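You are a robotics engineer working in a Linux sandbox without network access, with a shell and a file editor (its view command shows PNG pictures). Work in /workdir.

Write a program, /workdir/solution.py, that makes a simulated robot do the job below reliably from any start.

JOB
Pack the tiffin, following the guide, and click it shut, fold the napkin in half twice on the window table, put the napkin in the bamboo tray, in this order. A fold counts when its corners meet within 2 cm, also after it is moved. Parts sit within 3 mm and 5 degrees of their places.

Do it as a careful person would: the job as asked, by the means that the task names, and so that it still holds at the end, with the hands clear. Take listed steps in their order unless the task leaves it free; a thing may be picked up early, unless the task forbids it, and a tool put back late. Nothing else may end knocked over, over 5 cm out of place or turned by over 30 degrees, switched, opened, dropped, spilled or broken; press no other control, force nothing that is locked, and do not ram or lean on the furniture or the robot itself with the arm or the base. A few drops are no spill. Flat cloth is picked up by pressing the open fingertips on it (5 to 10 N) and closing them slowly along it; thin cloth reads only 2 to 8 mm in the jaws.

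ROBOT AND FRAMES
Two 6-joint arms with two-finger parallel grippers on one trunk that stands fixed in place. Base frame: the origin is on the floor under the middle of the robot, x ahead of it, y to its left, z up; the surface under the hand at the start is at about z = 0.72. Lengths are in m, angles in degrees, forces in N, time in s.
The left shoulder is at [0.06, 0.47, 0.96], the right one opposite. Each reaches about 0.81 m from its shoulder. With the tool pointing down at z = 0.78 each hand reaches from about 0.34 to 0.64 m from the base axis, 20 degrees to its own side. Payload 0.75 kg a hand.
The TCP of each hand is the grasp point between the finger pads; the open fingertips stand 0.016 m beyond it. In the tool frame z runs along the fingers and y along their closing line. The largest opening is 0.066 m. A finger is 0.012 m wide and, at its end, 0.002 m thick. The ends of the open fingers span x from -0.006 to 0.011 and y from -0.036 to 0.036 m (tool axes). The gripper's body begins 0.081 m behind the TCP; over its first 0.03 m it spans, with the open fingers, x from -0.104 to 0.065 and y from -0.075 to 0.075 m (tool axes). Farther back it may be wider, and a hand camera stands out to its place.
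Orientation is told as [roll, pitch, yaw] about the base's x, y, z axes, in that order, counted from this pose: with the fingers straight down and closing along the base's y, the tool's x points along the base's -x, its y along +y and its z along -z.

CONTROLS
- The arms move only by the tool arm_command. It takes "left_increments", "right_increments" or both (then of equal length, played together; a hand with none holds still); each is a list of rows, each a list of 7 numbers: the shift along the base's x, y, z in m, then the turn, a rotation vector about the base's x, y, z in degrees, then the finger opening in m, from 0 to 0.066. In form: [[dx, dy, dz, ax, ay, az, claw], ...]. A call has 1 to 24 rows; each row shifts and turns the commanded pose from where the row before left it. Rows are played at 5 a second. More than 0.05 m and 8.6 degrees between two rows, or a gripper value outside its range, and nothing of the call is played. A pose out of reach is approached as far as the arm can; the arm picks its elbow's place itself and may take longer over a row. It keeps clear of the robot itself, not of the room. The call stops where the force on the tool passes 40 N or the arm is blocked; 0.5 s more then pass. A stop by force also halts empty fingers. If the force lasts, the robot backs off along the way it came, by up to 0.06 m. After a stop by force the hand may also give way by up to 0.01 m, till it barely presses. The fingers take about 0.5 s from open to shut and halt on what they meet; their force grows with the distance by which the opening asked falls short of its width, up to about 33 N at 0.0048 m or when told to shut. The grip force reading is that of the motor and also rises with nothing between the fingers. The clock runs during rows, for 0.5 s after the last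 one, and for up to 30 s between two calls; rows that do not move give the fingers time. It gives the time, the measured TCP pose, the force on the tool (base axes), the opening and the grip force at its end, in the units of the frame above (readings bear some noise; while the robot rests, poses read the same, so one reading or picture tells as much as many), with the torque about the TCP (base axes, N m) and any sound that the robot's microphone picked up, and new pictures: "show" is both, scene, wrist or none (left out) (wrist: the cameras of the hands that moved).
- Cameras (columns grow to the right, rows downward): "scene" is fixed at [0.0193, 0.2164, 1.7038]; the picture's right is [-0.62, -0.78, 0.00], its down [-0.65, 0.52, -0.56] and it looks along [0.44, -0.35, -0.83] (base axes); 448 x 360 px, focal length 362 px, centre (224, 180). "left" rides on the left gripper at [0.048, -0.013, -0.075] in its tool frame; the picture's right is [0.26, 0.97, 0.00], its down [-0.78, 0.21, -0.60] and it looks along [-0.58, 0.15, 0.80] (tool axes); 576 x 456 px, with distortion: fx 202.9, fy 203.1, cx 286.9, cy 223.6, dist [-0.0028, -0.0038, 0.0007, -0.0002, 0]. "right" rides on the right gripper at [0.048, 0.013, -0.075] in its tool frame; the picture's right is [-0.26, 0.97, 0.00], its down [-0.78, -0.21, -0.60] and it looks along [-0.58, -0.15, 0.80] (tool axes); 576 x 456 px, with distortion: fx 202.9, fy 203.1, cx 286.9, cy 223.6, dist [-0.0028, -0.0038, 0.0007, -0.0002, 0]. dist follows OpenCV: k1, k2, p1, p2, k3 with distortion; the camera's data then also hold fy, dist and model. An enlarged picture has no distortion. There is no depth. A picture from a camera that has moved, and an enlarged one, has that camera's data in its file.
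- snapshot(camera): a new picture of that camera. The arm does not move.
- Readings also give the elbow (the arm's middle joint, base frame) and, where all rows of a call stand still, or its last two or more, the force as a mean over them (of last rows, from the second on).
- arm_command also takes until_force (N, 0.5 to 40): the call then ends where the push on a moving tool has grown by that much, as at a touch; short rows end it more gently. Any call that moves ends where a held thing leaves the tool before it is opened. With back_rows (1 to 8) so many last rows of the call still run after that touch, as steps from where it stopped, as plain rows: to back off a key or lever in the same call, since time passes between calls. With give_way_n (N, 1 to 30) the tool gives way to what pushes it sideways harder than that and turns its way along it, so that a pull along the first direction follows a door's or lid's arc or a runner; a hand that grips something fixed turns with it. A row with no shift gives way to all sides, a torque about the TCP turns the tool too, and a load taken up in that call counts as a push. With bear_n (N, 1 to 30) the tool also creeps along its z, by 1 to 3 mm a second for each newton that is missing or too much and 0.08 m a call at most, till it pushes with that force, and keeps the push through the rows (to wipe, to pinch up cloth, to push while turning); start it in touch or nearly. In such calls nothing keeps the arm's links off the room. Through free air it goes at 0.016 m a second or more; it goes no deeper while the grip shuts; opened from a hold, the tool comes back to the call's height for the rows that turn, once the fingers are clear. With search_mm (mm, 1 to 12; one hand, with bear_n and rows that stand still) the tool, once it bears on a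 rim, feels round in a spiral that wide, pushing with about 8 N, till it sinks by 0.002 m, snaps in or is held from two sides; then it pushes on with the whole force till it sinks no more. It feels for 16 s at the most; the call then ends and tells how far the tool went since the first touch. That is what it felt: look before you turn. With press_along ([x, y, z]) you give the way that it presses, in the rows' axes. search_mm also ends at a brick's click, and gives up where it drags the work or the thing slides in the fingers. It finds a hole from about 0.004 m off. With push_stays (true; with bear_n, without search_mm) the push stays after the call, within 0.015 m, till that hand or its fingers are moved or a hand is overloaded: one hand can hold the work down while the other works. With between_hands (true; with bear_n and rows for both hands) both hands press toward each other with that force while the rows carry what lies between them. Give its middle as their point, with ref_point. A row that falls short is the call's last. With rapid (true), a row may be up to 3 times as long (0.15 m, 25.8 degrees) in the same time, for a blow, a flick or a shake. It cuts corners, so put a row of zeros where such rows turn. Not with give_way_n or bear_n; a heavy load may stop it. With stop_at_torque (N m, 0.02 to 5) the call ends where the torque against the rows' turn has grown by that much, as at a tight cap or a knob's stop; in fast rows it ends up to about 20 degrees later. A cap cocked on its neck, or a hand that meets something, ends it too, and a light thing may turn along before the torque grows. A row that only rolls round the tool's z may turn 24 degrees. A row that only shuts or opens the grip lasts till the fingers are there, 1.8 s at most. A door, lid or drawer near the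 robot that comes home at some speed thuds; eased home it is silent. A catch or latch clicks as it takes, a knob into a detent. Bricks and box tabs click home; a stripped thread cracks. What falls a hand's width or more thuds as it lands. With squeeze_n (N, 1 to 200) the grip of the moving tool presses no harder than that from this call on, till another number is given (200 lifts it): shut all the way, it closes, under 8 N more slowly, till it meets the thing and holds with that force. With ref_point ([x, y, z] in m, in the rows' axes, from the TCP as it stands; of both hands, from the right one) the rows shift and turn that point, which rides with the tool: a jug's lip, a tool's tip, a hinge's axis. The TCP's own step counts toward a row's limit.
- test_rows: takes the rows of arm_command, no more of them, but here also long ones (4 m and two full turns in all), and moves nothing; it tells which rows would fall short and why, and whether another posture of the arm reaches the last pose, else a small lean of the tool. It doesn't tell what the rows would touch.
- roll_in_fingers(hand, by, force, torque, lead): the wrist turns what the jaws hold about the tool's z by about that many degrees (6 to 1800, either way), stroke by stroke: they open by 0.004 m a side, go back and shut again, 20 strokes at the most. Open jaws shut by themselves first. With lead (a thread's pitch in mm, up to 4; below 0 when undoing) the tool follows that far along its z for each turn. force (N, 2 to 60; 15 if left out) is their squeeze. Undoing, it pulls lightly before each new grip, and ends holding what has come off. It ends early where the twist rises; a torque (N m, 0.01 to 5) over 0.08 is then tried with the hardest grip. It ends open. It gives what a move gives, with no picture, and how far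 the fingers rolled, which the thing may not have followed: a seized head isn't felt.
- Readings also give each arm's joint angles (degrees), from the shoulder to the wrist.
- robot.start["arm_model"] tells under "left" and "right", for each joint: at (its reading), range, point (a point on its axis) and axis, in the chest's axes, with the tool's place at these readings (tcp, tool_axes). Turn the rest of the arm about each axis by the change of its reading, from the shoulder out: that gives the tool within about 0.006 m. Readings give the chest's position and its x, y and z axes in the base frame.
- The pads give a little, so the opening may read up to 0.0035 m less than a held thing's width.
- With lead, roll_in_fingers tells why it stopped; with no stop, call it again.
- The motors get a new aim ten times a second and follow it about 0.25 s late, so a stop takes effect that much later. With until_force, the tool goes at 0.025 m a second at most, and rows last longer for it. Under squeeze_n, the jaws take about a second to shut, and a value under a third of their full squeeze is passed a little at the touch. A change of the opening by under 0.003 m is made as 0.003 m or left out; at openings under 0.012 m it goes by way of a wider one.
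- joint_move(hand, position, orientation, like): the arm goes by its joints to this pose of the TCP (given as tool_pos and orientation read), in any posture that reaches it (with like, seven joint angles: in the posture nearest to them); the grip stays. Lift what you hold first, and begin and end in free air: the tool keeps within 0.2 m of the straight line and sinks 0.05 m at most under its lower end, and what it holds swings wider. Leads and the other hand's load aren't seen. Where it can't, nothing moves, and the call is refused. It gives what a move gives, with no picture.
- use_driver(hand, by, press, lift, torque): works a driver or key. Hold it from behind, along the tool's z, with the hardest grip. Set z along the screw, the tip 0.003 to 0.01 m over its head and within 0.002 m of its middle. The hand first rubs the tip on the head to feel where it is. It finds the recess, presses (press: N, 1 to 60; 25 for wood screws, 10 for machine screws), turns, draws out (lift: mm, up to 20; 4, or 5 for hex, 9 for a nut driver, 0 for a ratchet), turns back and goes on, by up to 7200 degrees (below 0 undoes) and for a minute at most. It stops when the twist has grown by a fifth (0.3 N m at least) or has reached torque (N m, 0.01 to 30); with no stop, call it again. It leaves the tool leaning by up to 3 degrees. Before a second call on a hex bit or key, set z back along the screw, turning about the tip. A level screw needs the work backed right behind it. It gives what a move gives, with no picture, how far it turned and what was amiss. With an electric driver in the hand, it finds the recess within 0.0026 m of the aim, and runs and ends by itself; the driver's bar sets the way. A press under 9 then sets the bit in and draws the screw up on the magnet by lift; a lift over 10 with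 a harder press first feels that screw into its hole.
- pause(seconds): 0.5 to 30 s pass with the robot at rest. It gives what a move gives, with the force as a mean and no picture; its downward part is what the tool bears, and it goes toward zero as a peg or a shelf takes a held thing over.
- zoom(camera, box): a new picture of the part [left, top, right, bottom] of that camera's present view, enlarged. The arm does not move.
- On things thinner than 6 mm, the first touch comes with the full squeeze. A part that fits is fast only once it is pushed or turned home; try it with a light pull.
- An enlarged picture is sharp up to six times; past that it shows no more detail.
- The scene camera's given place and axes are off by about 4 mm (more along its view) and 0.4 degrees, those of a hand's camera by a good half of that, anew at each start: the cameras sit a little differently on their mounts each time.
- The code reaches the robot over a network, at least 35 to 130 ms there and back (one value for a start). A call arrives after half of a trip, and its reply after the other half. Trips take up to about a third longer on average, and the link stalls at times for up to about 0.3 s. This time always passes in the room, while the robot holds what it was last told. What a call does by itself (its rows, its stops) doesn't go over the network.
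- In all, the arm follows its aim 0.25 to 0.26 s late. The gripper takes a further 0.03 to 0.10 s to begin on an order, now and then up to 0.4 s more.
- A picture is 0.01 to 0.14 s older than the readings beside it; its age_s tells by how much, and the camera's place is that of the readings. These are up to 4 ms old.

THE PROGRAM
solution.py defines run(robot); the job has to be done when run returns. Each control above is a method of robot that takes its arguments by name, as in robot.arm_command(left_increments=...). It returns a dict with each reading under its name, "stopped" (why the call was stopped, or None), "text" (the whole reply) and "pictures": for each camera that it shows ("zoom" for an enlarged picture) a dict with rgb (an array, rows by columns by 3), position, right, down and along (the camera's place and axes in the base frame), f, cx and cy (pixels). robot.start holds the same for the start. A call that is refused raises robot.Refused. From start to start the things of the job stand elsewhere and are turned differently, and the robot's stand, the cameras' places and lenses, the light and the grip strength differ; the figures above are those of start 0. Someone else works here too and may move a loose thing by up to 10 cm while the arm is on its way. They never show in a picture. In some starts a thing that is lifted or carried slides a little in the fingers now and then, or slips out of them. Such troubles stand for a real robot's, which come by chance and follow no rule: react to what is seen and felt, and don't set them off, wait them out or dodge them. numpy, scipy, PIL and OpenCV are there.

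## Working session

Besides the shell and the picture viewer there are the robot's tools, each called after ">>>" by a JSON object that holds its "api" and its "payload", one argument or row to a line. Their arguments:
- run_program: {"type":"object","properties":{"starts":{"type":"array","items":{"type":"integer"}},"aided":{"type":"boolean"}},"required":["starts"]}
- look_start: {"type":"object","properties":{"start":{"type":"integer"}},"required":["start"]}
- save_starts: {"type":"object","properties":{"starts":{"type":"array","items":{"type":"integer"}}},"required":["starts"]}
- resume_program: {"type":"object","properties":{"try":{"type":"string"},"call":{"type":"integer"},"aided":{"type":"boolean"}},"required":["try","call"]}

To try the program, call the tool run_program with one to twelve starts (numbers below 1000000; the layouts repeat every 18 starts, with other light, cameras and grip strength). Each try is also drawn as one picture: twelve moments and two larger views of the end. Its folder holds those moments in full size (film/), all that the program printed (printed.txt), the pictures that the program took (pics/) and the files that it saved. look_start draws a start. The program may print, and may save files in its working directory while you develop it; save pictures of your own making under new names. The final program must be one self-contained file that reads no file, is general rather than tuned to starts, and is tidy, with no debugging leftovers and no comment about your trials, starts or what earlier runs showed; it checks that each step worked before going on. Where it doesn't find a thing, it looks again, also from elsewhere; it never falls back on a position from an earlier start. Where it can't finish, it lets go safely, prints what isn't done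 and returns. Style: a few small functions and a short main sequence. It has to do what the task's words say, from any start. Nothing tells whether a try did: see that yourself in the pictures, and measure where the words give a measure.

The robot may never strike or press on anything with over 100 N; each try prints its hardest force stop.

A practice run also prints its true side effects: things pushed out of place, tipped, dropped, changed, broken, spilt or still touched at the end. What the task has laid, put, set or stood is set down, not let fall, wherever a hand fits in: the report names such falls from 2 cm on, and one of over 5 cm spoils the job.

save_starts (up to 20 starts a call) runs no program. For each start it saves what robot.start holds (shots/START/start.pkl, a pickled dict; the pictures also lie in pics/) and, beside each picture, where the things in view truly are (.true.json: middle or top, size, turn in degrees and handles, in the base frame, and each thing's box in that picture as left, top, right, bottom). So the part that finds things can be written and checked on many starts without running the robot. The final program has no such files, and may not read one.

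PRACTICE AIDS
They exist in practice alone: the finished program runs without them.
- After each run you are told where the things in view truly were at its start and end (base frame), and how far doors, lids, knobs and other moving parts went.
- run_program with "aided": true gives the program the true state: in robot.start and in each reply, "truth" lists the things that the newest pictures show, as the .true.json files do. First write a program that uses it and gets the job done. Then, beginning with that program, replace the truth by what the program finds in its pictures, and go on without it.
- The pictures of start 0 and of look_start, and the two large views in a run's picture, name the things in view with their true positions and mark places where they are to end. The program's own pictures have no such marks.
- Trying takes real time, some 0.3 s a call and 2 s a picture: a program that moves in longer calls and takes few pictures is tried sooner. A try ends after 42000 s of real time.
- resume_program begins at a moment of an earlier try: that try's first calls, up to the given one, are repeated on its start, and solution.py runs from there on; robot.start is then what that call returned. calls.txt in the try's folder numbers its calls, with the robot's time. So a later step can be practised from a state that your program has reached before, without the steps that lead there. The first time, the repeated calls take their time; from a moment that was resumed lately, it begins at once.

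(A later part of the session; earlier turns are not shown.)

View /workdir/runs/021_start0/film.png

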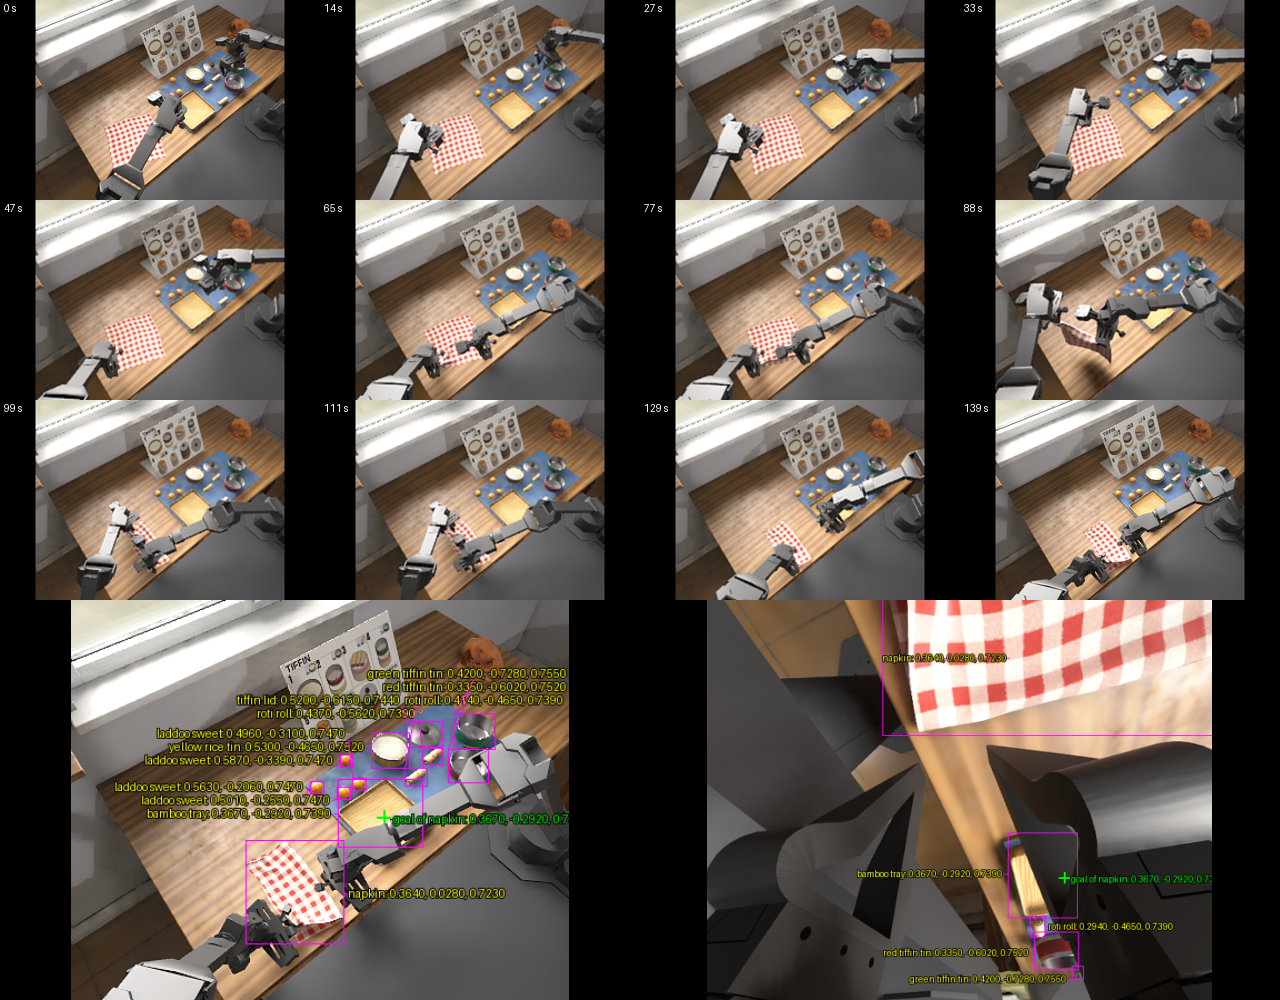

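```bash
cd /workdir && cat > a.py <<'E'
exec(open('off.py').read())
d=load('runs/021_start0/state.pkl',0)
ims=[]
for v,g in zip(d.views,[P(.248,.098,.72),P(.24,-.03,.72)]):
    ims+= [np.uint8(np.clip(v.rgb,0,255)), ortho(v,g,.1,pts=[g]), showcloth(v,g,.1)]
mont(ims,cols=3,w=480)
E
python3 a.py
```

```text
(no output)
```

View /workdir/v/a.png

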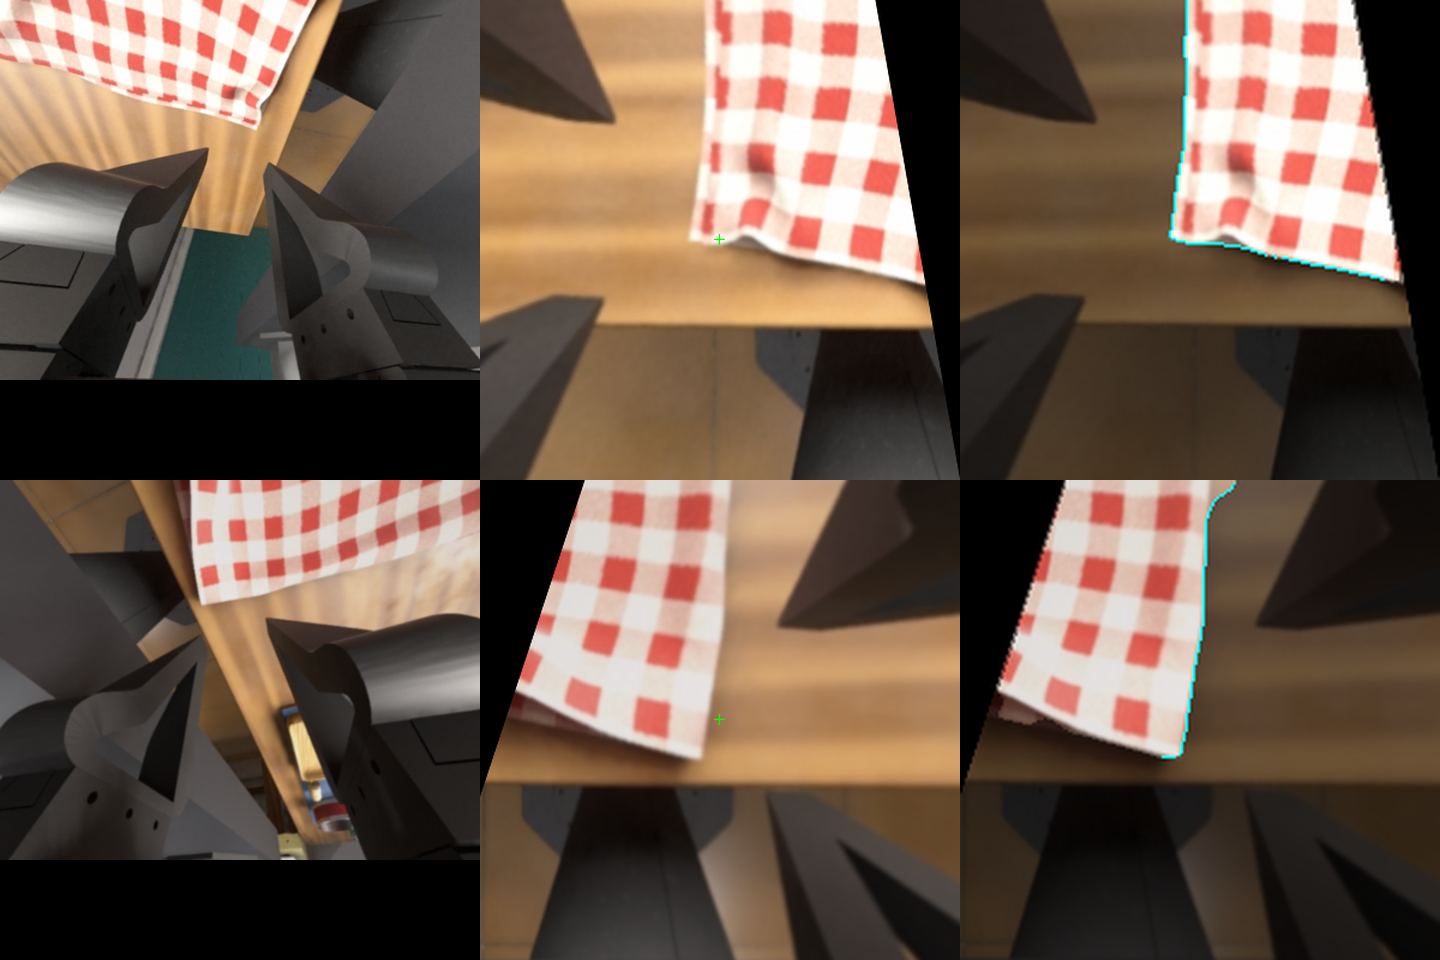

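```bash
cd /workdir && sed -n '/^def run/,$p' runs/020_start0/solution.py; grep -n "def scoop" -A16 runs/020_start0/solution.py | head -40; cat runs/020_start0/printed.txt | cut -c1-220; cat runs/019_start0/printed.txt | cut -c1-220
```

```text
def run(robot):
    d=Dev(robot,'/workdir/data/s17.pkl'); L,R=d.L,d.R; L.opening=R.opening=.03
    try:
        c=corners(d); nap(d); near=sorted(range(4),key=lambda i:c[i][0])[:2]; far=[i for i in range(4) if i not in near]
        R.move(P(.3,-.25,.88),hand_pose(0))
        def edge(out): c=corners(d); return P(c[near,0].max()+.014,c[near,1].max()+out,0)
        test(d,L,'far out',edge(.014),-Y,0,lean=1,w=.05,travel=.05,force=7)
        test(d,L,'small',edge(.005),-Y,0,lean=1,w=.03,travel=.03,force=7)
        test(d,L,'no slide',edge(.005),-Y,0,lean=1,w=.05,travel=.025,force=7)
        test(d,L,'inner low',edge(.005),-Y,0,lean=-3,w=.045,travel=.045,force=7)
        c=corners(d); test(d,L,'top wide',P(c[near,0].max()+.014,c[near,1].min()-.008,0),-Y,0,lean=0,w=.066,travel=.033,force=10)
        c=corners(d); test(d,L,'short edge',P(c[near,0].min()-.006,c[near,1].min()-.014,0),X,D(90),lean=1,w=.045,travel=.045,force=7)
    finally: d.save()
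626:def scoop(d,A,start,u,yaw,lean=20,w=0.03,travel=0.032,force=6,slide_first=False):
627-    """outer fingertip starts on the table at start, and travels along u"""
628-    rot=hand_pose(yaw,D(lean),bearing(u)); across=rot[:,1]*np.sign(rot[:,1]@u)
629-    g=at(start,TABLE_Z)+across*w/2-rot[:,2]*TIP-rot[:,0]*0.004
630-    A.opening=w; A.move(g+[0,0,.05],rot); A.move(g+[0,0,.012],rot,step=.015,within=.0015)
631-    o=dict(bear_n=force,press_along=[0,0,-1])
632-    A.send([[0]*6+[w]]*7,**o); p0=A.pos
633-    slide=travel-w/2*np.cos(D(lean)); A.opening=0
634-    if slide_first:
635-        A.send([[*(u*slide/6),0,0,0,w]]*6,**o); d.look(A,'slid'); slide=0
636-    A.send([[*(u*slide/8-UP*w/2*np.sin(D(lean))/8),0,0,0,x] for x in np.linspace(w,0,9)[1:]]+[[0]*7]*4,**o); p1=A.pos; w1=A.width
637-    A.move(A.pos+[0,0,.015],rot,within=.004); print('scoop',A.side,'press',(p0*1e3).round(),'shut',(p1*1e3).round(),w1,'up',(A.pos*1e3).round(),A.width,A.reply[A.side+"_grip_force"])
638-def test(d,A,tag,start,u,yaw,**o):
639-    print('---',tag,o,(start*1e3).round()); scoop(d,A,start,u,yaw,**o); p=A.pos; A.move(p+[0,0,.035],A.rot); d.look(A); nap(d,'LIFT %.4f'%A.width); A.move(p-u*.012,A.rot); A.grip(.03); A.move(p+[0,0,.05],A.rot); d.look(A); nap(d,'after')
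640-def run(robot):
641-    d=Dev(robot,'/workdir/data/s17.pkl'); L,R=d.L,d.R; L.opening=R.opening=.03
642-    try:
   nap  [[500, 81, 725], [247, 95, 721], [248, 101, 721], [505, 67, 722]] 0.734 0.51
--- far out {'lean': 1, 'w': 0.05, 'travel': 0.05, 'force': 7} [262. 115.   0.]
scoop left press [267.  87. 738.] shut [272.  64. 739.] 0.0036 up [270.  64. 751.] 0.0029 4.3
   nap LIFT 0.0029 [[487, 85, 723], [248, 58, 780], [250, 55, 769], [492, 69, 722]] 0.792 0.44
   nap after [[487, 84, 724], [238, 85, 729], [242, 87, 721], [492, 69, 722]] 0.744 0.5
--- small {'lean': 1, 'w': 0.03, 'travel': 0.03, 'force': 7} [256.  92.   0.]
scoop left press [261.  75. 738.] shut [264.  62. 738.] 0.0061 up [263.  61. 753.] 0.0029 10.8
   nap LIFT 0.0029 [[478, 89, 721], [240, 55, 785], [248, 52, 775], [486, 70, 722]] 0.797 0.44
   nap after [[479, 88, 723], [227, 80, 732], [236, 85, 721], [486, 70, 722]] 0.744 0.5
--- no slide {'lean': 1, 'w': 0.05, 'travel': 0.025, 'force': 7} [250.  90.   0.]
scoop left press [254.  65. 739.] shut [254.  62. 739.] 0.0022 up [255.  62. 754.] 0.0022 32.1
   nap LIFT 0.0022 [[465, 92, 721], [229, 75, 760], [236, 57, 744], [473, 70, 722]] 0.787 0.42
   nap after [[467, 91, 722], [227, 99, 721], [237, 55, 721], [474, 69, 722]] 0.749 0.47
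--- inner low {'lean': -3, 'w': 0.045, 'travel': 0.045, 'force': 7} [251. 104.   0.]
scoop left press [257.  81. 739.] shut [260.  60. 738.] 0.004 up [258.  61. 751.] 0.0025 32.9
   nap LIFT 0.0025 [[459, 94, 722], [231, 69, 771], [250, 48, 770], [466, 72, 722]] 0.791 0.4
   nap after [[461, 92, 723], [223, 91, 721], [234, 56, 721], [467, 71, 722]] 0.752 0.46
--- top wide {'lean': 0, 'w': 0.066, 'travel': 0.033, 'force': 10} [248.  48.   0.]
scoop left press [252.  13. 738.] shut [254.  11. 738.] 0.0047 up [252.  12. 751.] 0.0022 32.5
   nap LIFT 0.0022 [[435, 83, 722], [196, 47, 716], [213, 35, 721], [447, 62, 722]] 0.791 0.41
   nap after [[436, 82, 722], [187, 72, 711], [205, 44, 720], [447, 61, 722]] 0.738 0.48
--- short edge {'lean': 1, 'w': 0.045, 'travel': 0.045, 'force': 7} [181.  30.   0.]
Traceback (most recent call last):
  File "solution.py", line 651, in run
    c=corners(d); test(d,L,'short edge',P(c[near,0].min()-.006,c[near,1].min()-.014,0),X,D(90),lean=1,w=.045,travel=.045,force=7)
                  ~~~~^^^^^^^^^^^^^^^^^^^^^^^^^^^^^^^^^^^^^^^^^^^^^^^^^^^^^^^^^^^^^^^^^^^^^^^^^^^^^^^^^^^^^^^^^^^^^^^^^^^^^^^^^^^
  File "solution.py", line 639, in test
    print('---',tag,o,(start*1e3).round()); scoop(d,A,start,u,yaw,**o); p=A.pos; A.move(p+[0,0,.035],A.rot); d.look(A); nap(d,'LIFT %.4f'%A.width); A.move(p-u*.012,A.rot); A.grip(.03); A.move(p+[0,0,.05],A.rot); d.look(A
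                                            ~~~~~^^^^^^^^^^^^^^^^^^^^^
  File "solution.py", line 630, in scoop
    A.opening=w; A.move(g+[0,0,.05],rot); A.move(g+[0,0,.012],rot,step=.015,within=.0015)
                                          ~~~~~~^^^^^^^^^^^^^^^^^^^^^^^^^^^^^^^^^^^^^^^^^
  File "solution.py", line 197, in move
    self.follow([(pos, rot)])
    ~~~~~~~~~~~^^^^^^^^^^^^^^
  File "solution.py", line 186, in follow
    self.send(rows, **options)
    ~~~~~~~~~^^^^^^^^^^^^^^^^^
  File "solution.py", line 176, in send
    self.read(self.robot.arm_command(**{f"{self.side}_increments": rows[first:first + 24]}, **options))
              ~~~~~~~~~~~~~~~~~~~~~~^^^^^^^^^^^^^^^^^^^^^^^^^^^^^^^^^^^^^^^^^^^^^^^^^^^^^^^^^^^^^^^^^^
Refused: row 1 steps farther than a row can; nothing moved
   nap  [[500, 81, 725], [247, 95, 721], [248, 101, 721], [505, 67, 722]] 0.734 0.51
scoop left press [267.  85. 739.] shut [273.  67. 738.] 0.0032 up [270.  67. 751.] 0.0022 33.2
   nap  [[495, 84, 724], [259, 59, 732], [257, 58, 720], [501, 70, 722]] 0.744 0.48
   nap LIFT [[490, 83, 724], [257, 58, 779], [255, 57, 765], [495, 69, 722]] 0.79 0.47
Traceback (most recent call last):
  File "solution.py", line 647, in run
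    test(d,L,P(c[far,0].min()-.025,c[far,1].min()-.006,0),-Y,0,lean=0,w=.066,travel=.033,force=10)
    ~~~~^^^^^^^^^^^^^^^^^^^^^^^^^^^^^^^^^^^^^^^^^^^^^^^^^^^^^^^^^^^^^^^^^^^^^^^^^^^^^^^^^^^^^^^^^^
  File "solution.py", line 639, in test
    scoop(d,A,start,u,yaw,**o); p=A.pos; A.move(p+[0,0,.035],A.rot); d.look(A); nap(d,'LIFT'); A.move(p,A.rot); A.grip(.03); A.move(p+[0,0,.06],A.rot);
    ~~~~~^^^^^^^^^^^^^^^^^^^^^
  File "solution.py", line 630, in scoop
    A.opening=w; A.move(g+[0,0,.05],rot); A.move(g+[0,0,.012],rot,step=.015,within=.0015)
                 ~~~~~~^^^^^^^^^^^^^^^^^
  File "solution.py", line 193, in move
    self.follow(self.line(pos, rot, step), **options)
    ~~~~~~~~~~~^^^^^^^^^^^^^^^^^^^^^^^^^^^^^^^^^^^^^^
  File "solution.py", line 184, in follow
    raise Trouble(f"the {self.side} arm cannot reach {np.round(poses[-1][0], 3)}")
<run_path>.Trouble: the left arm cannot reach [0.47 0.03 0.79]
```

```bash
cd /workdir && python3 - <<'E'
import re
s=open('src/70_napkin.py').read()
i=s.index('def squeeze(')
s=s[:i]+'''def squeeze(hands, inward, opening, force):
    """Press the fingertips down, then change the opening while each hand's inner finger stays put."""
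    press = dict(bear_n=force, press_along=[0, 0, -1])
    play({arm: [[0] * 6 + [arm.opening]] * 8 for arm in hands}, **press)
    print("   pressed", [(arm.tip.round(4), np.degrees(arm.rot[:2, 2]).round(1)) for arm in hands])
    rows = {}
    for arm in hands:
        shift = inward * (arm.opening - opening) / 16
        rows[arm] = [[*shift, 0, 0, 0, w] for w in np.linspace(arm.opening, opening, 9)[1:]] + [[0] * 6 + [opening]] * 3
        arm.opening = opening
    play(rows, **press)
    print("   shut", [(arm.tip.round(4), np.degrees(arm.rot[:2, 2]).round(1), arm.width) for arm in hands])


def settle(goals, within=0.002):
    """Bring one hand, or both, to rest at poses."""
    for _ in range(4):
        sweep({arm: [goal] for arm, goal in goals.items()})
        if all(np.linalg.norm(arm.pos - pos) < within for arm, (pos, _) in goals.items()):
            break


def pinch(edges, inward, pose, depth, tilt):
    """Take all layers at points of an edge: one finger pins them, the other shoves them up against it."""
    goals = {}
    for arm, edge in edges.items():
        arm.opening = depth + BARE
        middle = edge + inward * (depth - arm.opening / 2) + 0.014 * UP
        goals[arm] = tip_pose(middle, turn(tilt * np.cross(inward, UP)) @ pose(arm, middle)[1])
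    settle(goals)
    squeeze(edges, inward, 0.0, 7)
    sweep({arm: [(arm.pos + 0.015 * UP, arm.rot)] for arm in edges})
    print("pinch", [(arm.width, arm.tip.round(3)) for arm in edges])


def fold(left, right, pose, bottom, back, depth, span):
    """Lay the hanging napkin down from `bottom` along `back`, and bring the held corners onto the lower ones.

    pose(arm, tip) gives a hand's pose; the left hand is on the left of `back`.
    """
    side = {left: np.cross(UP, back), right: np.cross(back, UP)}
    hanging = NAPKIN - depth

    def carry(*places, step=0.02):
        sweep({arm: [pose(arm, bottom + back * along + side[arm] * span / 2 + UP * height) for along, height in places]
               for arm in side}, step)

    carry((-0.02, hanging + 0.015))
    DEBUG("hang")
    carry((0.02, hanging - 0.012), (0.08, hanging - 0.07), (0.16, hanging - 0.13))
    DEBUG("laid")
    carry((0.125, hanging - 0.135), (0.075, 0.06))
    corners = []
    for arm in side:
        guess = bottom + side[arm] * (span / 2 + INSET)
        corners.append(Cloth([look(arm)], guess).corner(guess, back, -side[arm]))
        print("lower", arm.side, guess.round(3), corners[-1])
    if any(corner is None for corner in corners):
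        raise Trouble("the napkin's lower corners are not in sight")
    bottom, across = np.mean(corners, 0), unit(corners[0] - corners[1])
    back, side = np.cross(across, UP), {left: across, right: -across}
    carry((depth + 0.012, 0.028), (depth, 0.012), step=0.012)
    carry((depth, 0.01))
    DEBUG("down")
    squeeze(side, back, depth + BARE, 3)
    sweep({arm: [(arm.pos + 0.03 * UP, arm.rot), (arm.pos + 0.1 * UP + 0.02 * side[arm], arm.rot)] for arm in side})
    return corners


def second_fold(left, right, corners, place, tilt):
    """Fold the half napkin, whose near end has these corners, from a place on the table's near side."""
    v = unit(corners[0] - corners[1])
    u, depth = np.cross(v, UP), 0.028
    sign = {left: 1, right: -1}

    def pose(arm, tip, angle=0.0):
        return arm.reaching(tip, angle + sign[arm] * np.pi / 2, angle - sign[arm] * np.pi / 2, 0.32)

    def askew(arm, tip):
        return pose(arm, tip, bearing(u))

    left.opening = right.opening = depth + BARE
    for arm, corner in zip(sign, corners):
        arm.move(*askew(arm, corner + u * depth / 2 + v * sign[arm] * 0.02 + 0.06 * UP))
    cloth = Cloth([look(left), look(right)], np.mean(corners, 0))
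    corners = [cloth.corner(corner, u, -v * sign[arm]) for arm, corner in zip(sign, corners)]
    print("corners", corners)
    edges = {arm: cloth.edge(corner - v * sign[arm] * 0.02, u) for arm, corner in zip(sign, corners)}
    pinch(edges, u, askew, depth, tilt)
    DEBUG("pinched")
    span = gap(left.tip, right.tip) - 0.002
    middle = at(left.tip + right.tip, 0) / 2
    sweep({arm: [pose(arm, at(middle + v * sign[arm] * span / 2 + u * ahead, TABLE_Z + height)) for ahead, height in ((0.015, 0.07), (0.04, 0.18))]
           for arm in sign})
    return fold(left, right, pose, place, heading(0), depth, span)
'''
open('src/70_napkin.py','w').write(s)
E
cat > t4.py <<'E'
def run(robot):
    d=Dev(robot,'/workdir/data/s17.pkl'); L,R=d.L,d.R; L.opening=R.opening=.03; hook(d)
    globals()['DEBUG']=lambda tag: shot(d,tag)
    try:
        c=corners(d); nap(d)
        k=second_fold(L,R,[P(.248,.098,TABLE_Z),P(.24,-.03,TABLE_Z)],P(.26,.005,TABLE_Z),D(5)); look(L); look(R); shot(d,'fold2')
    finally: d.save()
E
cat t_common.py t4.py > t.py && ./build.sh t.py
```

```text
(no output)
```

>>> {"api": "resume_program", "payload": {
  "try": "017_start0",
  "call": 69,
  "aided": true
}}

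```text
start 0: the program crashed; ended at 141 s after 21 calls; force stops 1, the hardest at 50 N; side effects: tf napkin is still touched; picture: runs/022_start0/film.png
truly, at the start (base frame, m): yellow rice tin middle [0.53, -0.465, 0.752], turned -90.0 degrees; roti roll middle [0.294, -0.465, 0.739], turned 0.0 degrees; roti roll middle [0.437, -0.562, 0.739], turned -176.0 degrees; roti roll middle [0.414, -0.465, 0.739], turned 0.0 degrees; laddoo sweet middle [0.496, -0.31, 0.747], turned 172.0 degrees; laddoo sweet middle [0.563, -0.206, 0.747], turned -82.0 degrees; laddoo sweet middle [0.587, -0.339, 0.747], turned 156.0 degrees; red tiffin tin middle [0.335, -0.602, 0.752], turned -90.0 degrees; green tiffin tin middle [0.42, -0.728, 0.755], turned -90.0 degrees; tiffin lid middle [0.52, -0.615, 0.744], turned -90.0 degrees; napkin middle [0.421, 0.065, 0.72], its own corners [[0.334, 0.235, 0.721], [0.253, -0.012, 0.721], [0.502, -0.097, 0.721], [0.582, 0.15, 0.722]], 100% lying open; window table top [0.605, -0.45, 0.72], turned -90.0 degrees; tray top [0.367, -0.292, 0.733], turned -90.0 degrees; blue board middle [0.435, -0.49, 0.724], turned -90.0 degrees; bamboo tray middle [0.367, -0.292, 0.739], turned -90.0 degrees
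truly, at the end (base frame, m): yellow rice tin middle [0.53, -0.465, 0.752], turned -90.0 degrees; roti roll middle [0.294, -0.465, 0.739], turned 0.0 degrees; roti roll middle [0.437, -0.562, 0.739], turned -176.0 degrees; roti roll middle [0.414, -0.465, 0.739], turned 0.0 degrees; laddoo sweet middle [0.501, -0.255, 0.747], turned -90.0 degrees; laddoo sweet middle [0.496, -0.31, 0.747], turned 172.0 degrees; laddoo sweet middle [0.563, -0.206, 0.747], turned -82.0 degrees; laddoo sweet middle [0.587, -0.339, 0.747], turned 156.0 degrees; red tiffin tin middle [0.335, -0.602, 0.752], turned -90.0 degrees; green tiffin tin middle [0.42, -0.728, 0.755], turned -90.0 degrees; tiffin lid middle [0.52, -0.615, 0.744], turned -90.0 degrees; napkin middle [0.356, 0.034, 0.735], its own corners [[0.299, 0.122, 0.726], [0.329, 0.052, 0.786], [0.331, 0.056, 0.79], [0.277, 0.098, 0.722]], 28% lying open; window table top [0.605, -0.45, 0.72], turned -90.0 degrees; tray top [0.367, -0.292, 0.733], turned -90.0 degrees; bamboo tray middle [0.367, -0.292, 0.739], turned -90.0 degrees
   nap  [[500, 81, 725], [247, 95, 721], [248, 101, 721], [505, 67, 722]] 0.734 0.51
   nap  [[500, 81, 725], [247, 95, 721], [248, 101, 721], [505, 67, 722]] 0.734 0.51
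   nap  [[500, 81, 725], [247, 95, 721], [248, 101, 721], [505, 67, 722]] 0.734 0.51
corners [array([0.249, 0.108, 0.72 ]), array([ 0.229, -0.026,  0.72 ])]
   pressed [(array([0.26 , 0.085, 0.725]), array([  3.6, -18.6])), (array([0.245, 0.009, 0.765]), array([ 7.1, 19.7]))]
   shut [(array([0.275, 0.08 , 0.725]), array([  4.1, -19. ]), 0.0025), (array([0.249, 0.013, 0.765]), array([ 6.6, 20.2]), 0.0)]
pinch [(0.0025, array([0.279, 0.083, 0.736])), (0.0, array([0.264, 0.009, 0.776]))]
   nap pinched [[499, 83, 724], [278, 90, 741], [280, 95, 745], [506, 66, 722]] 0.754 0.49
     L [279.  83. 736.] 0.0025 R [264.   9. 776.] 0.0 
   nap hang [[196, 87, 756], [242, 48, 981], [243, 52, 985], [188, 39, 743]] 0.991 0.11
     L [243.  37. 972.] 0.0025 R [244. -29. 974.] 0.0 
   nap laid [[299, 122, 726], [418, 52, 830], [420, 57, 834], [277, 98, 721]] 0.84 0.32
     L [420.  42. 824.] 0.0025 R [420. -34. 824.] 0.0 
   nap  [[299, 122, 726], [329, 52, 786], [331, 56, 790], [277, 98, 722]] 0.796 0.28
lower left [0.26  0.056 0.72 ] None
   nap  [[299, 122, 726], [329, 52, 786], [331, 56, 790], [277, 98, 722]] 0.796 0.28
lower right [ 0.26  -0.046  0.72 ] [ 0.271 -0.011  0.72 ]
Traceback (most recent call last):
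  File "solution.py", line 777, in run
    k=second_fold(L,R,[P(.248,.098,TABLE_Z),P(.24,-.03,TABLE_Z)],P(.26,.005,TABLE_Z),D(5)); look(L); look(R); shot(d,'fold2')
  File "solution.py", line 712, in second_fold
    return fold(left, right, pose, place, heading(0), depth, span)
  File "solution.py", line 676, in fold
    raise Trouble("the napkin's lower corners are not in sight")
<run_path>.Trouble: the napkin's lower corners are not in sight
```

```bash
cd /workdir; tail -24 runs/022_start0/calls.txt; ls runs/022_start0/pics runs/022_start0/film; python3 mont.py 3 480 $(ls runs/022_start0/pics/*.png | head -6)
```

```text
67 113.0 s snapshot
68 113.2 s snapshot
69 113.4 s zoom
70 115.7 s arm_command
71 117.0 s arm_command
72 117.1 s snapshot
73 117.3 s snapshot
74 120.6 s arm_command
75 122.8 s arm_command
76 123.7 s arm_command
77 124.5 s arm_command
78 126.8 s arm_command
79 129.6 s arm_command
80 130.4 s arm_command
81 130.6 s snapshot
82 130.7 s zoom
83 133.2 s arm_command
84 135.1 s arm_command
85 135.2 s zoom
86 138.7 s arm_command
87 138.8 s zoom
88 140.7 s arm_command
89 140.8 s snapshot
90 141.0 s snapshot
runs/022_start0/film:
00_113s.png
01_113s.png
02_121s.png
03_121s.png
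04_130s.png
05_130s.png
06_131s.png
07_131s.png
08_139s.png
09_139s.png
10_141s.png
11_141s.png

runs/022_start0/pics:
087_zoom.json
087_zoom.png
090_left.json
090_left.png
091_right.json
091_right.png
101_scene.json
101_scene.png
102_zoom.json
102_zoom.png
105_zoom.json
105_zoom.png
108_zoom.json
108_zoom.png
110_left.json
110_left.png
111_right.json
111_right.png
```

View /workdir/v/a.png

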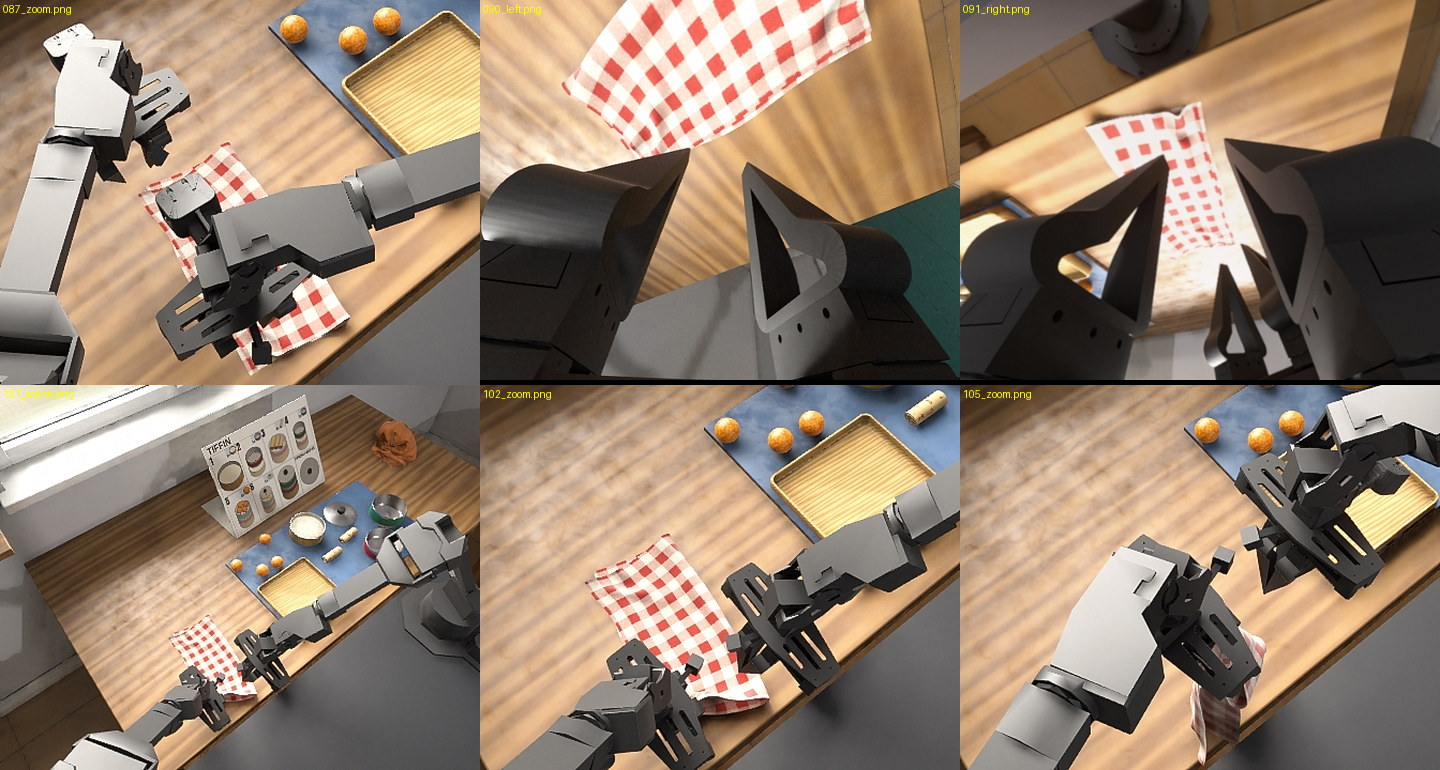

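```bash
cd /workdir && python3 - <<'E'
s=open('t_common.py').read()
s=s.replace("        s.robot=robot; s.T=[]; s.log=[]\n","""        s.robot=robot; s.T=[]; s.log=[]
        if hasattr(robot,'arm_command'):
            inner=robot.arm_command
            def logged(**o):
                r=inner(**o); odd=[l for l in r['text'].split('\\n') if l.strip() and not l.startswith(('left_','right_','chest','t:'))]
                if odd: print('  !! t=%.1f'%r['t'],odd)
                return r
            robot.arm_command=logged
""")
open('t_common.py','w').write(s)
s=open('src/70_napkin.py').read()
s=s.replace("""    for arm, corner in zip(sign, corners):
        arm.move(*askew(arm, corner + u * depth / 2 + v * sign[arm] * 0.02 + 0.06 * UP))
""","""    right.move(*askew(right, corners[1] + u * 0.03 - v * 0.1 + 0.12 * UP))
    for arm, corner in zip(sign, corners):
        arm.move(*askew(arm, corner + u * depth / 2 + v * sign[arm] * 0.02 + 0.06 * UP))
""")
open('src/70_napkin.py','w').write(s)
E
cat t_common.py t4.py > t.py && ./build.sh t.py
```

```text
(no output)
```

>>> {"api": "resume_program", "payload": {
  "try": "017_start0",
  "call": 69,
  "aided": true
}}

```text
start 0: the program crashed; ended at 143 s after 22 calls; force stops 0; side effects: tf napkin is still touched; picture: runs/023_start0/film.png
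truly, at the start (base frame, m): yellow rice tin middle [0.53, -0.465, 0.752], turned -90.0 degrees; roti roll middle [0.294, -0.465, 0.739], turned 0.0 degrees; roti roll middle [0.437, -0.562, 0.739], turned -176.0 degrees; roti roll middle [0.414, -0.465, 0.739], turned 0.0 degrees; laddoo sweet middle [0.496, -0.31, 0.747], turned 172.0 degrees; laddoo sweet middle [0.563, -0.206, 0.747], turned -82.0 degrees; laddoo sweet middle [0.587, -0.339, 0.747], turned 156.0 degrees; red tiffin tin middle [0.335, -0.602, 0.752], turned -90.0 degrees; green tiffin tin middle [0.42, -0.728, 0.755], turned -90.0 degrees; tiffin lid middle [0.52, -0.615, 0.744], turned -90.0 degrees; napkin middle [0.421, 0.065, 0.72], its own corners [[0.334, 0.235, 0.721], [0.253, -0.012, 0.721], [0.502, -0.097, 0.721], [0.582, 0.15, 0.722]], 100% lying open; window table top [0.605, -0.45, 0.72], turned -90.0 degrees; tray top [0.367, -0.292, 0.733], turned -90.0 degrees; blue board middle [0.435, -0.49, 0.724], turned -90.0 degrees; bamboo tray middle [0.367, -0.292, 0.739], turned -90.0 degrees
truly, at the end (base frame, m): yellow rice tin middle [0.53, -0.465, 0.752], turned -90.0 degrees; roti roll middle [0.294, -0.465, 0.739], turned 0.0 degrees; roti roll middle [0.437, -0.562, 0.739], turned -176.0 degrees; roti roll middle [0.414, -0.465, 0.739], turned 0.0 degrees; laddoo sweet middle [0.501, -0.255, 0.747], turned -90.0 degrees; laddoo sweet middle [0.496, -0.31, 0.747], turned 172.0 degrees; laddoo sweet middle [0.563, -0.206, 0.747], turned -82.0 degrees; laddoo sweet middle [0.587, -0.339, 0.747], turned 156.0 degrees; red tiffin tin middle [0.335, -0.602, 0.752], turned -90.0 degrees; green tiffin tin middle [0.42, -0.728, 0.755], turned -90.0 degrees; tiffin lid middle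 [0.52, -0.615, 0.744], turned -90.0 degrees; napkin middle [0.331, 0.044, 0.733], its own corners [[0.237, 0.079, 0.74], [0.335, 0.061, 0.777], [0.255, 0.104, 0.734], [0.404, 0.079, 0.722]], 26% lying open; window table top [0.605, -0.45, 0.72], turned -90.0 degrees; tray top [0.367, -0.292, 0.733], turned -90.0 degrees; bamboo tray middle [0.367, -0.292, 0.739], turned -90.0 degrees; blue board middle [0.435, -0.49, 0.724], turned -90.0 degrees
, array([ 4.2, 19.3]))]
  !! t=131.2 ["left joints allow a turn about the tool's z of: [230.0, -50.0]", "right joints allow a turn about the tool's z of: [0.0, 0.0]"]
   shut [(array([0.272, 0.085, 0.725]), array([  4.1, -19. ]), 0.0018), (array([ 0.249, -0.015,  0.758]), array([ 3.6, 19.6]), 0.0)]
  !! t=132.1 ["left joints allow a turn about the tool's z of: [260.0, -50.0]", "right joints allow a turn about the tool's z of: [30.0, -320.0]"]
pinch [(0.0018, array([0.274, 0.093, 0.734])), (0.0, array([ 0.264, -0.023,  0.767]))]
   nap pinched [[493, 88, 722], [274, 88, 730], [260, 99, 722], [500, 71, 722]] 0.741 0.5
     L [274.  93. 734.] 0.0018 R [264. -23. 767.] 0.0 
  !! t=134.8 ["left joints allow a turn about the tool's z of: [300.0, -40.0]", "right joints allow a turn about the tool's z of: [30.0, -310.0]"]
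  !! t=136.8 ["left joints allow a turn about the tool's z of: [320.0, -30.0]", "right joints allow a turn about the tool's z of: [20.0, -320.0]"]
   nap hang [[194, 59, 741], [243, 59, 969], [169, 50, 764], [403, 82, 722]] 0.979 0.18
     L [243.  61. 967.] 0.0018 R [243. -49. 973.] 0.0 
  !! t=140.4 ["left joints allow a turn about the tool's z of: [290.0, -50.0]", "right joints allow a turn about the tool's z of: [50.0, -290.0]"]
   nap laid [[237, 78, 740], [421, 64, 823], [255, 104, 735], [404, 79, 722]] 0.833 0.28
     L [421.  66. 825.] 0.0018 R [418. -57. 821.] 0.0 
  !! t=142.4 ["left joints allow a turn about the tool's z of: [300.0, -50.0]", "right joints allow a turn about the tool's z of: [50.0, -300.0]"]
   nap  [[237, 79, 740], [335, 61, 777], [255, 104, 734], [404, 79, 722]] 0.787 0.26
lower left [0.26  0.076 0.72 ] None
   nap  [[237, 79, 740], [335, 61, 777], [255, 104, 734], [404, 79, 722]] 0.787 0.26
lower right [ 0.26  -0.066  0.72 ] None
Traceback (most recent call last):
  File "solution.py", line 785, in run
    k=second_fold(L,R,[P(.248,.098,TABLE_Z),P(.24,-.03,TABLE_Z)],P(.26,.005,TABLE_Z),D(5)); look(L); look(R); shot(d,'fold2')
  File "solution.py", line 713, in second_fold
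    return fold(left, right, pose, place, heading(0), depth, span)
  File "solution.py", line 676, in fold
    raise Trouble("the napkin's lower corners are not in sight")
<run_path>.Trouble: the napkin's lower corners are not in sight
```

```bash
cd /workdir && cut -c1-200 runs/023_start0/printed.txt | head -24; sed -i "s/if l.strip() and not l.startswith(('left_','right_','chest','t:'))\]/if l.strip() and not l.startswith(('left_','right_','chest','t:','left joints allow','right joints allow'))]/" t_common.py; python3 - <<'E'
exec(open('/workdir/off.py').read())
d=load('/workdir/runs/023_start0/state.pkl',0)
R=d.R
print(np.degrees(R.limits).T, np.degrees(R.offsets), np.degrees(d.L.offsets))
for tip in [P(.24,-.006,.734),P(.245,-.015,.758),P(.27,-.015,.72),P(.30,-.015,.72)]:
    pos,rot=tip_pose(tip,turn(D(5)*np.cross(X,UP))@hand_pose(D(-98),.32,D(82)))
    print(np.degrees(R.posture(pos,rot)))
E
```

```text
   nap  [[500, 81, 725], [247, 95, 721], [248, 101, 721], [505, 67, 722]] 0.734 0.51
  !! t=116.9 ["right joints allow a turn about the tool's z of: [30.0, -310.0]"]
  !! t=120.5 ["left joints allow a turn about the tool's z of: [300.0, -40.0]"]
  !! t=122.0 ["right joints allow a turn about the tool's z of: [30.0, -310.0]"]
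   nap  [[500, 81, 725], [247, 95, 721], [248, 101, 721], [505, 67, 722]] 0.734 0.51
   nap  [[500, 81, 725], [247, 95, 721], [248, 101, 721], [505, 67, 722]] 0.734 0.51
corners [array([0.248, 0.112, 0.72 ]), array([ 0.226, -0.017,  0.72 ])]
  !! t=123.6 ["right hand out of reach, approached as far as the arm can: row 3 (row 3: the arm would meet the robot's body; short by 0.019 m and 1.0 degrees)", "left joints allow a turn about the too
  !! t=124.4 ["right hand out of reach, approached as far as the arm can: row 1 (row 1: the arm would meet the robot's body; short by 0.018 m and 1.0 degrees)", "left joints allow a turn about the too
  !! t=125.3 ["right hand out of reach, approached as far as the arm can: row 1 (row 1: the arm would meet the robot's body; short by 0.018 m and 1.0 degrees)", "left joints allow a turn about the too
  !! t=126.2 ["right hand out of reach, approached as far as the arm can: row 1 (row 1: the arm would meet the robot's body; short by 0.02 m and 1.0 degrees)", "left joints allow a turn about the tool
  !! t=128.4 ["left joints allow a turn about the tool's z of: [230.0, -30.0]", "right joints allow a turn about the tool's z of: [20.0, 0.0]"]
   pressed [(array([0.257, 0.093, 0.725]), array([  3.8, -18.5])), (array([ 0.245, -0.019,  0.759]), array([ 4.2, 19.3]))]
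  !! t=131.2 ["left joints allow a turn about the tool's z of: [230.0, -50.0]", "right joints allow a turn about the tool's z of: [0.0, 0.0]"]
   shut [(array([0.272, 0.085, 0.725]), array([  4.1, -19. ]), 0.0018), (array([ 0.249, -0.015,  0.758]), array([ 3.6, 19.6]), 0.0)]
  !! t=132.1 ["left joints allow a turn about the tool's z of: [260.0, -50.0]", "right joints allow a turn about the tool's z of: [30.0, -320.0]"]
pinch [(0.0018, array([0.274, 0.093, 0.734])), (0.0, array([ 0.264, -0.023,  0.767]))]
   nap pinched [[493, 88, 722], [274, 88, 730], [260, 99, 722], [500, 71, 722]] 0.741 0.5
     L [274.  93. 734.] 0.0018 R [264. -23. 767.] 0.0 
  !! t=134.8 ["left joints allow a turn about the tool's z of: [300.0, -40.0]", "right joints allow a turn about the tool's z of: [30.0, -310.0]"]
  !! t=136.8 ["left joints allow a turn about the tool's z of: [320.0, -30.0]", "right joints allow a turn about the tool's z of: [20.0, -320.0]"]
   nap hang [[194, 59, 741], [243, 59, 969], [169, 50, 764], [403, 82, 722]] 0.979 0.18
     L [243.  61. 967.] 0.0018 R [243. -49. 973.] 0.0 
  !! t=140.4 ["left joints allow a turn about the tool's z of: [290.0, -50.0]", "right joints allow a turn about the tool's z of: [50.0, -290.0]"]
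[[-175. -104.    2. -175. -105. -175.]
 [ 175.   70.  178.  175.  126.  175.]] [-1.155 -0.019 -0.381  2.513  1.677  1.323] [ 0.219 -1.034  2.136 -1.425 -1.545  1.789]
[ 68.837  36.762 102.913  -0.826  20.64  166.72 ]
[ 67.744  32.581 104.795   0.198  22.935 164.736]
[ 64.623  39.211 101.693   3.386  19.469 158.787]
[ 61.08   40.863  98.      6.28   21.696 152.802]
```

```bash
cd /workdir
cat > t5.py <<'E'
def zoomtip(d,A,tag):
    r=d.robot.zoom(camera=A.side,box=[197,110,397,270]); d.note(r)
    cv2.imwrite('z_%02d_%s.png'%(d.n,tag),r['pictures']['zoom']['rgb'][...,::-1]); d.n+=1
def trial(d,A,name,guess,u,v,yaw,depth=.028,inset=.02,bare=.007,tilts=(4,4),lean=0,force=7,stages=4,corner=True):
    """guess: corner (or a point of the edge); u inward; v along the edge away from the corner"""
    w=depth+bare; A.opening=w
    def rot(t): return turn(D(t)*np.cross(u,UP))@hand_pose(yaw,D(lean),bearing(v))
    A.move(*tip_pose(guess+u*depth/2+v*inset+.06*UP,rot(tilts[0])))
    C=Cloth([d.look(A)],guess); k=C.corner(guess,u,v) if corner else guess
    e=C.edge(k+v*inset,u); print('---',name,'corner',k,'edge',e); nap(d)
    settle({A:tip_pose(e+u*(depth-w/2)+.014*UP,rot(tilts[0]))})
    press=dict(bear_n=force,press_along=[0,0,-1])
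    play({A:[[0]*6+[w]]*8},**press)
    if stages>1: zoomtip(d,A,name)
    ws=np.linspace(w,0,13); ts=tilts[0]+(tilts[1]-tilts[0])*np.linspace(0,1,13)**2
    pose=[tip_pose(u*(w-x)/2+UP*x/2*np.sin(D(t)),rot(t)) for x,t in zip(ws,ts)]
    rows=[[*(b[0]-a[0]),*np.degrees(turn_between(a[1],b[1])),x] for a,b,x in zip(pose,pose[1:],ws[1:])]
    for part in np.array_split(np.array(rows),stages):
        A.opening=part[-1][6]; play({A:part.tolist()+[[0]*6+[A.opening]]*(3 if A.opening==0 else 0)},**press)
        print('   w',A.width,'tip',(A.tip*1e3).round(1),'tilt',np.degrees(A.rot[:,2]@u).round(1))
        if stages>1: zoomtip(d,A,name)
    p=A.pos; A.move(p+.035*UP); zoomtip(d,A,name+'_up'); nap(d,'LIFT %.4f'%A.width)
    A.move(p+.004*UP); squeeze([A],u,w,3); A.move(A.pos+.06*UP)
def run(robot):
    d=Dev(robot,'/workdir/data/s17.pkl'); L,R=d.L,d.R; L.opening=R.opening=.03; d.n=0
    try:
        R.move(P(.3,-.25,.88),hand_pose(0))
        trial(d,L,'far',P(.507,.085,TABLE_Z),-X,-Y,D(-90),inset=.022,tilts=(4,4),lean=8)
        trial(d,L,'near',P(.248,.108,TABLE_Z),X,-Y,D(-90),inset=.022,tilts=(5,18),lean=8)
    finally: d.save()
E
cat t_common.py t5.py > t.py && ./build.sh t.py
```

```text
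(no output)
```

>>> {"api": "resume_program", "payload": {
  "try": "017_start0",
  "call": 69,
  "aided": true
}}

```text
start 0: the program ran to its end; ended at 163 s after 44 calls; force stops 0; side effects: tf napkin is still touched; picture: runs/024_start0/film.png
truly, at the start (base frame, m): yellow rice tin middle [0.53, -0.465, 0.752], turned -90.0 degrees; roti roll middle [0.294, -0.465, 0.739], turned 0.0 degrees; roti roll middle [0.437, -0.562, 0.739], turned -176.0 degrees; roti roll middle [0.414, -0.465, 0.739], turned 0.0 degrees; laddoo sweet middle [0.496, -0.31, 0.747], turned 172.0 degrees; laddoo sweet middle [0.563, -0.206, 0.747], turned -82.0 degrees; laddoo sweet middle [0.587, -0.339, 0.747], turned 156.0 degrees; red tiffin tin middle [0.335, -0.602, 0.752], turned -90.0 degrees; green tiffin tin middle [0.42, -0.728, 0.755], turned -90.0 degrees; tiffin lid middle [0.52, -0.615, 0.744], turned -90.0 degrees; napkin middle [0.421, 0.065, 0.72], its own corners [[0.334, 0.235, 0.721], [0.253, -0.012, 0.721], [0.502, -0.097, 0.721], [0.582, 0.15, 0.722]], 100% lying open; window table top [0.605, -0.45, 0.72], turned -90.0 degrees; tray top [0.367, -0.292, 0.733], turned -90.0 degrees; blue board middle [0.435, -0.49, 0.724], turned -90.0 degrees; bamboo tray middle [0.367, -0.292, 0.739], turned -90.0 degrees
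truly, at the end (base frame, m): yellow rice tin middle [0.53, -0.465, 0.752], turned -90.0 degrees; roti roll middle [0.294, -0.465, 0.739], turned 0.0 degrees; roti roll middle [0.437, -0.562, 0.739], turned -176.0 degrees; roti roll middle [0.414, -0.465, 0.739], turned 0.0 degrees; laddoo sweet middle [0.501, -0.255, 0.747], turned -90.0 degrees; laddoo sweet middle [0.496, -0.31, 0.747], turned 172.0 degrees; laddoo sweet middle [0.563, -0.206, 0.747], turned -82.0 degrees; laddoo sweet middle [0.587, -0.339, 0.747], turned 156.0 degrees; red tiffin tin middle [0.335, -0.602, 0.752], turned -90.0 degrees; green tiffin tin middle [0.42, -0.728, 0.755], turned -90.0 degrees; tiffin lid middle [0.52, -0.615, 0.744], turned -90.0 degrees; napkin middle [0.365, 0.034, 0.723], its own corners [[0.488, 0.095, 0.729], [0.259, 0.101, 0.729], [0.244, 0.103, 0.721], [0.491, 0.071, 0.726]], 50% lying open; window table top [0.605, -0.45, 0.72], turned -90.0 degrees; tray top [0.367, -0.292, 0.733], turned -90.0 degrees; bamboo tray middle [0.367, -0.292, 0.739], turned -90.0 degrees; blue board middle [0.435, -0.49, 0.724], turned -90.0 degrees
--- far corner [0.503 0.085 0.72 ] edge [0.506 0.063 0.72 ]
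   nap  [[500, 81, 725], [247, 95, 721], [248, 101, 721], [505, 67, 722]] 0.734 0.51
   w 0.0266 tip [500.5  62.  722.6] tilt 2.5
   w 0.0162 tip [497.8  61.3 722.7] tilt 2.3
  !! t=131.0 ['stopped in row 3 (left hand): the held thing left the tool; the commanded pose is now the measured one']
   w 0.0061 tip [495.5  60.9 724. ] tilt 1.9
   w 0.0014 tip [498.2  58.7 723.2] tilt 0.5
   nap LIFT 0.0014 [[491, 87, 737], [260, 99, 722], [260, 104, 721], [486, 64, 722]] 0.737 0.5
   pressed [(array([0.497, 0.058, 0.723]), array([-2.9, -8.4]))]
  !! t=139.1 ['left hand out of reach, approached as far as the arm can: row 2 (row 2: joint 2 at its end (1 is at the shoulder); short by 0.0 m and 0.0 degrees)']
   shut [(array([0.498, 0.057, 0.723]), array([-2.6, -8.7]), 0.009)]
--- near corner [0.265 0.112 0.72 ] edge [0.264 0.09  0.72 ]
   nap  [[509, 85, 728], [267, 101, 722], [268, 106, 721], [513, 61, 727]] 0.736 0.51
   w 0.0274 tip [273.8  90.1 723.3] tilt 5.2
   w 0.0176 tip [285.7  89.1 724.2] tilt 7.8
   w 0.0018 tip [292.4  82.8 723.6] tilt 12.3
   w 0.0014 tip [294.5  82.3 723.2] tilt 17.1
   nap LIFT 0.0014 [[510, 85, 728], [292, 102, 758], [276, 103, 721], [514, 60, 727]] 0.758 0.5
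   pressed [(array([0.292, 0.086, 0.724]), array([16.3, -8.4]))]
  !! t=161.9 ["left hand out of reach, approached as far as the arm can: row 7 (row 7: the arm would meet the robot's body; short by 0.0 m and 0.0 degrees)"]
   shut [(array([0.289, 0.082, 0.728]), array([17.3, -9. ]), 0.0299)]
  !! t=162.8 ["left hand out of reach, approached as far as the arm can: row 1 (row 1: the arm would meet the robot's body; short by 0.01 m and 0.0 degrees)"]
```

```bash
cd /workdir && python3 mont.py 3 520 runs/024_start0/z_*.png
```

```text
(no output)
```

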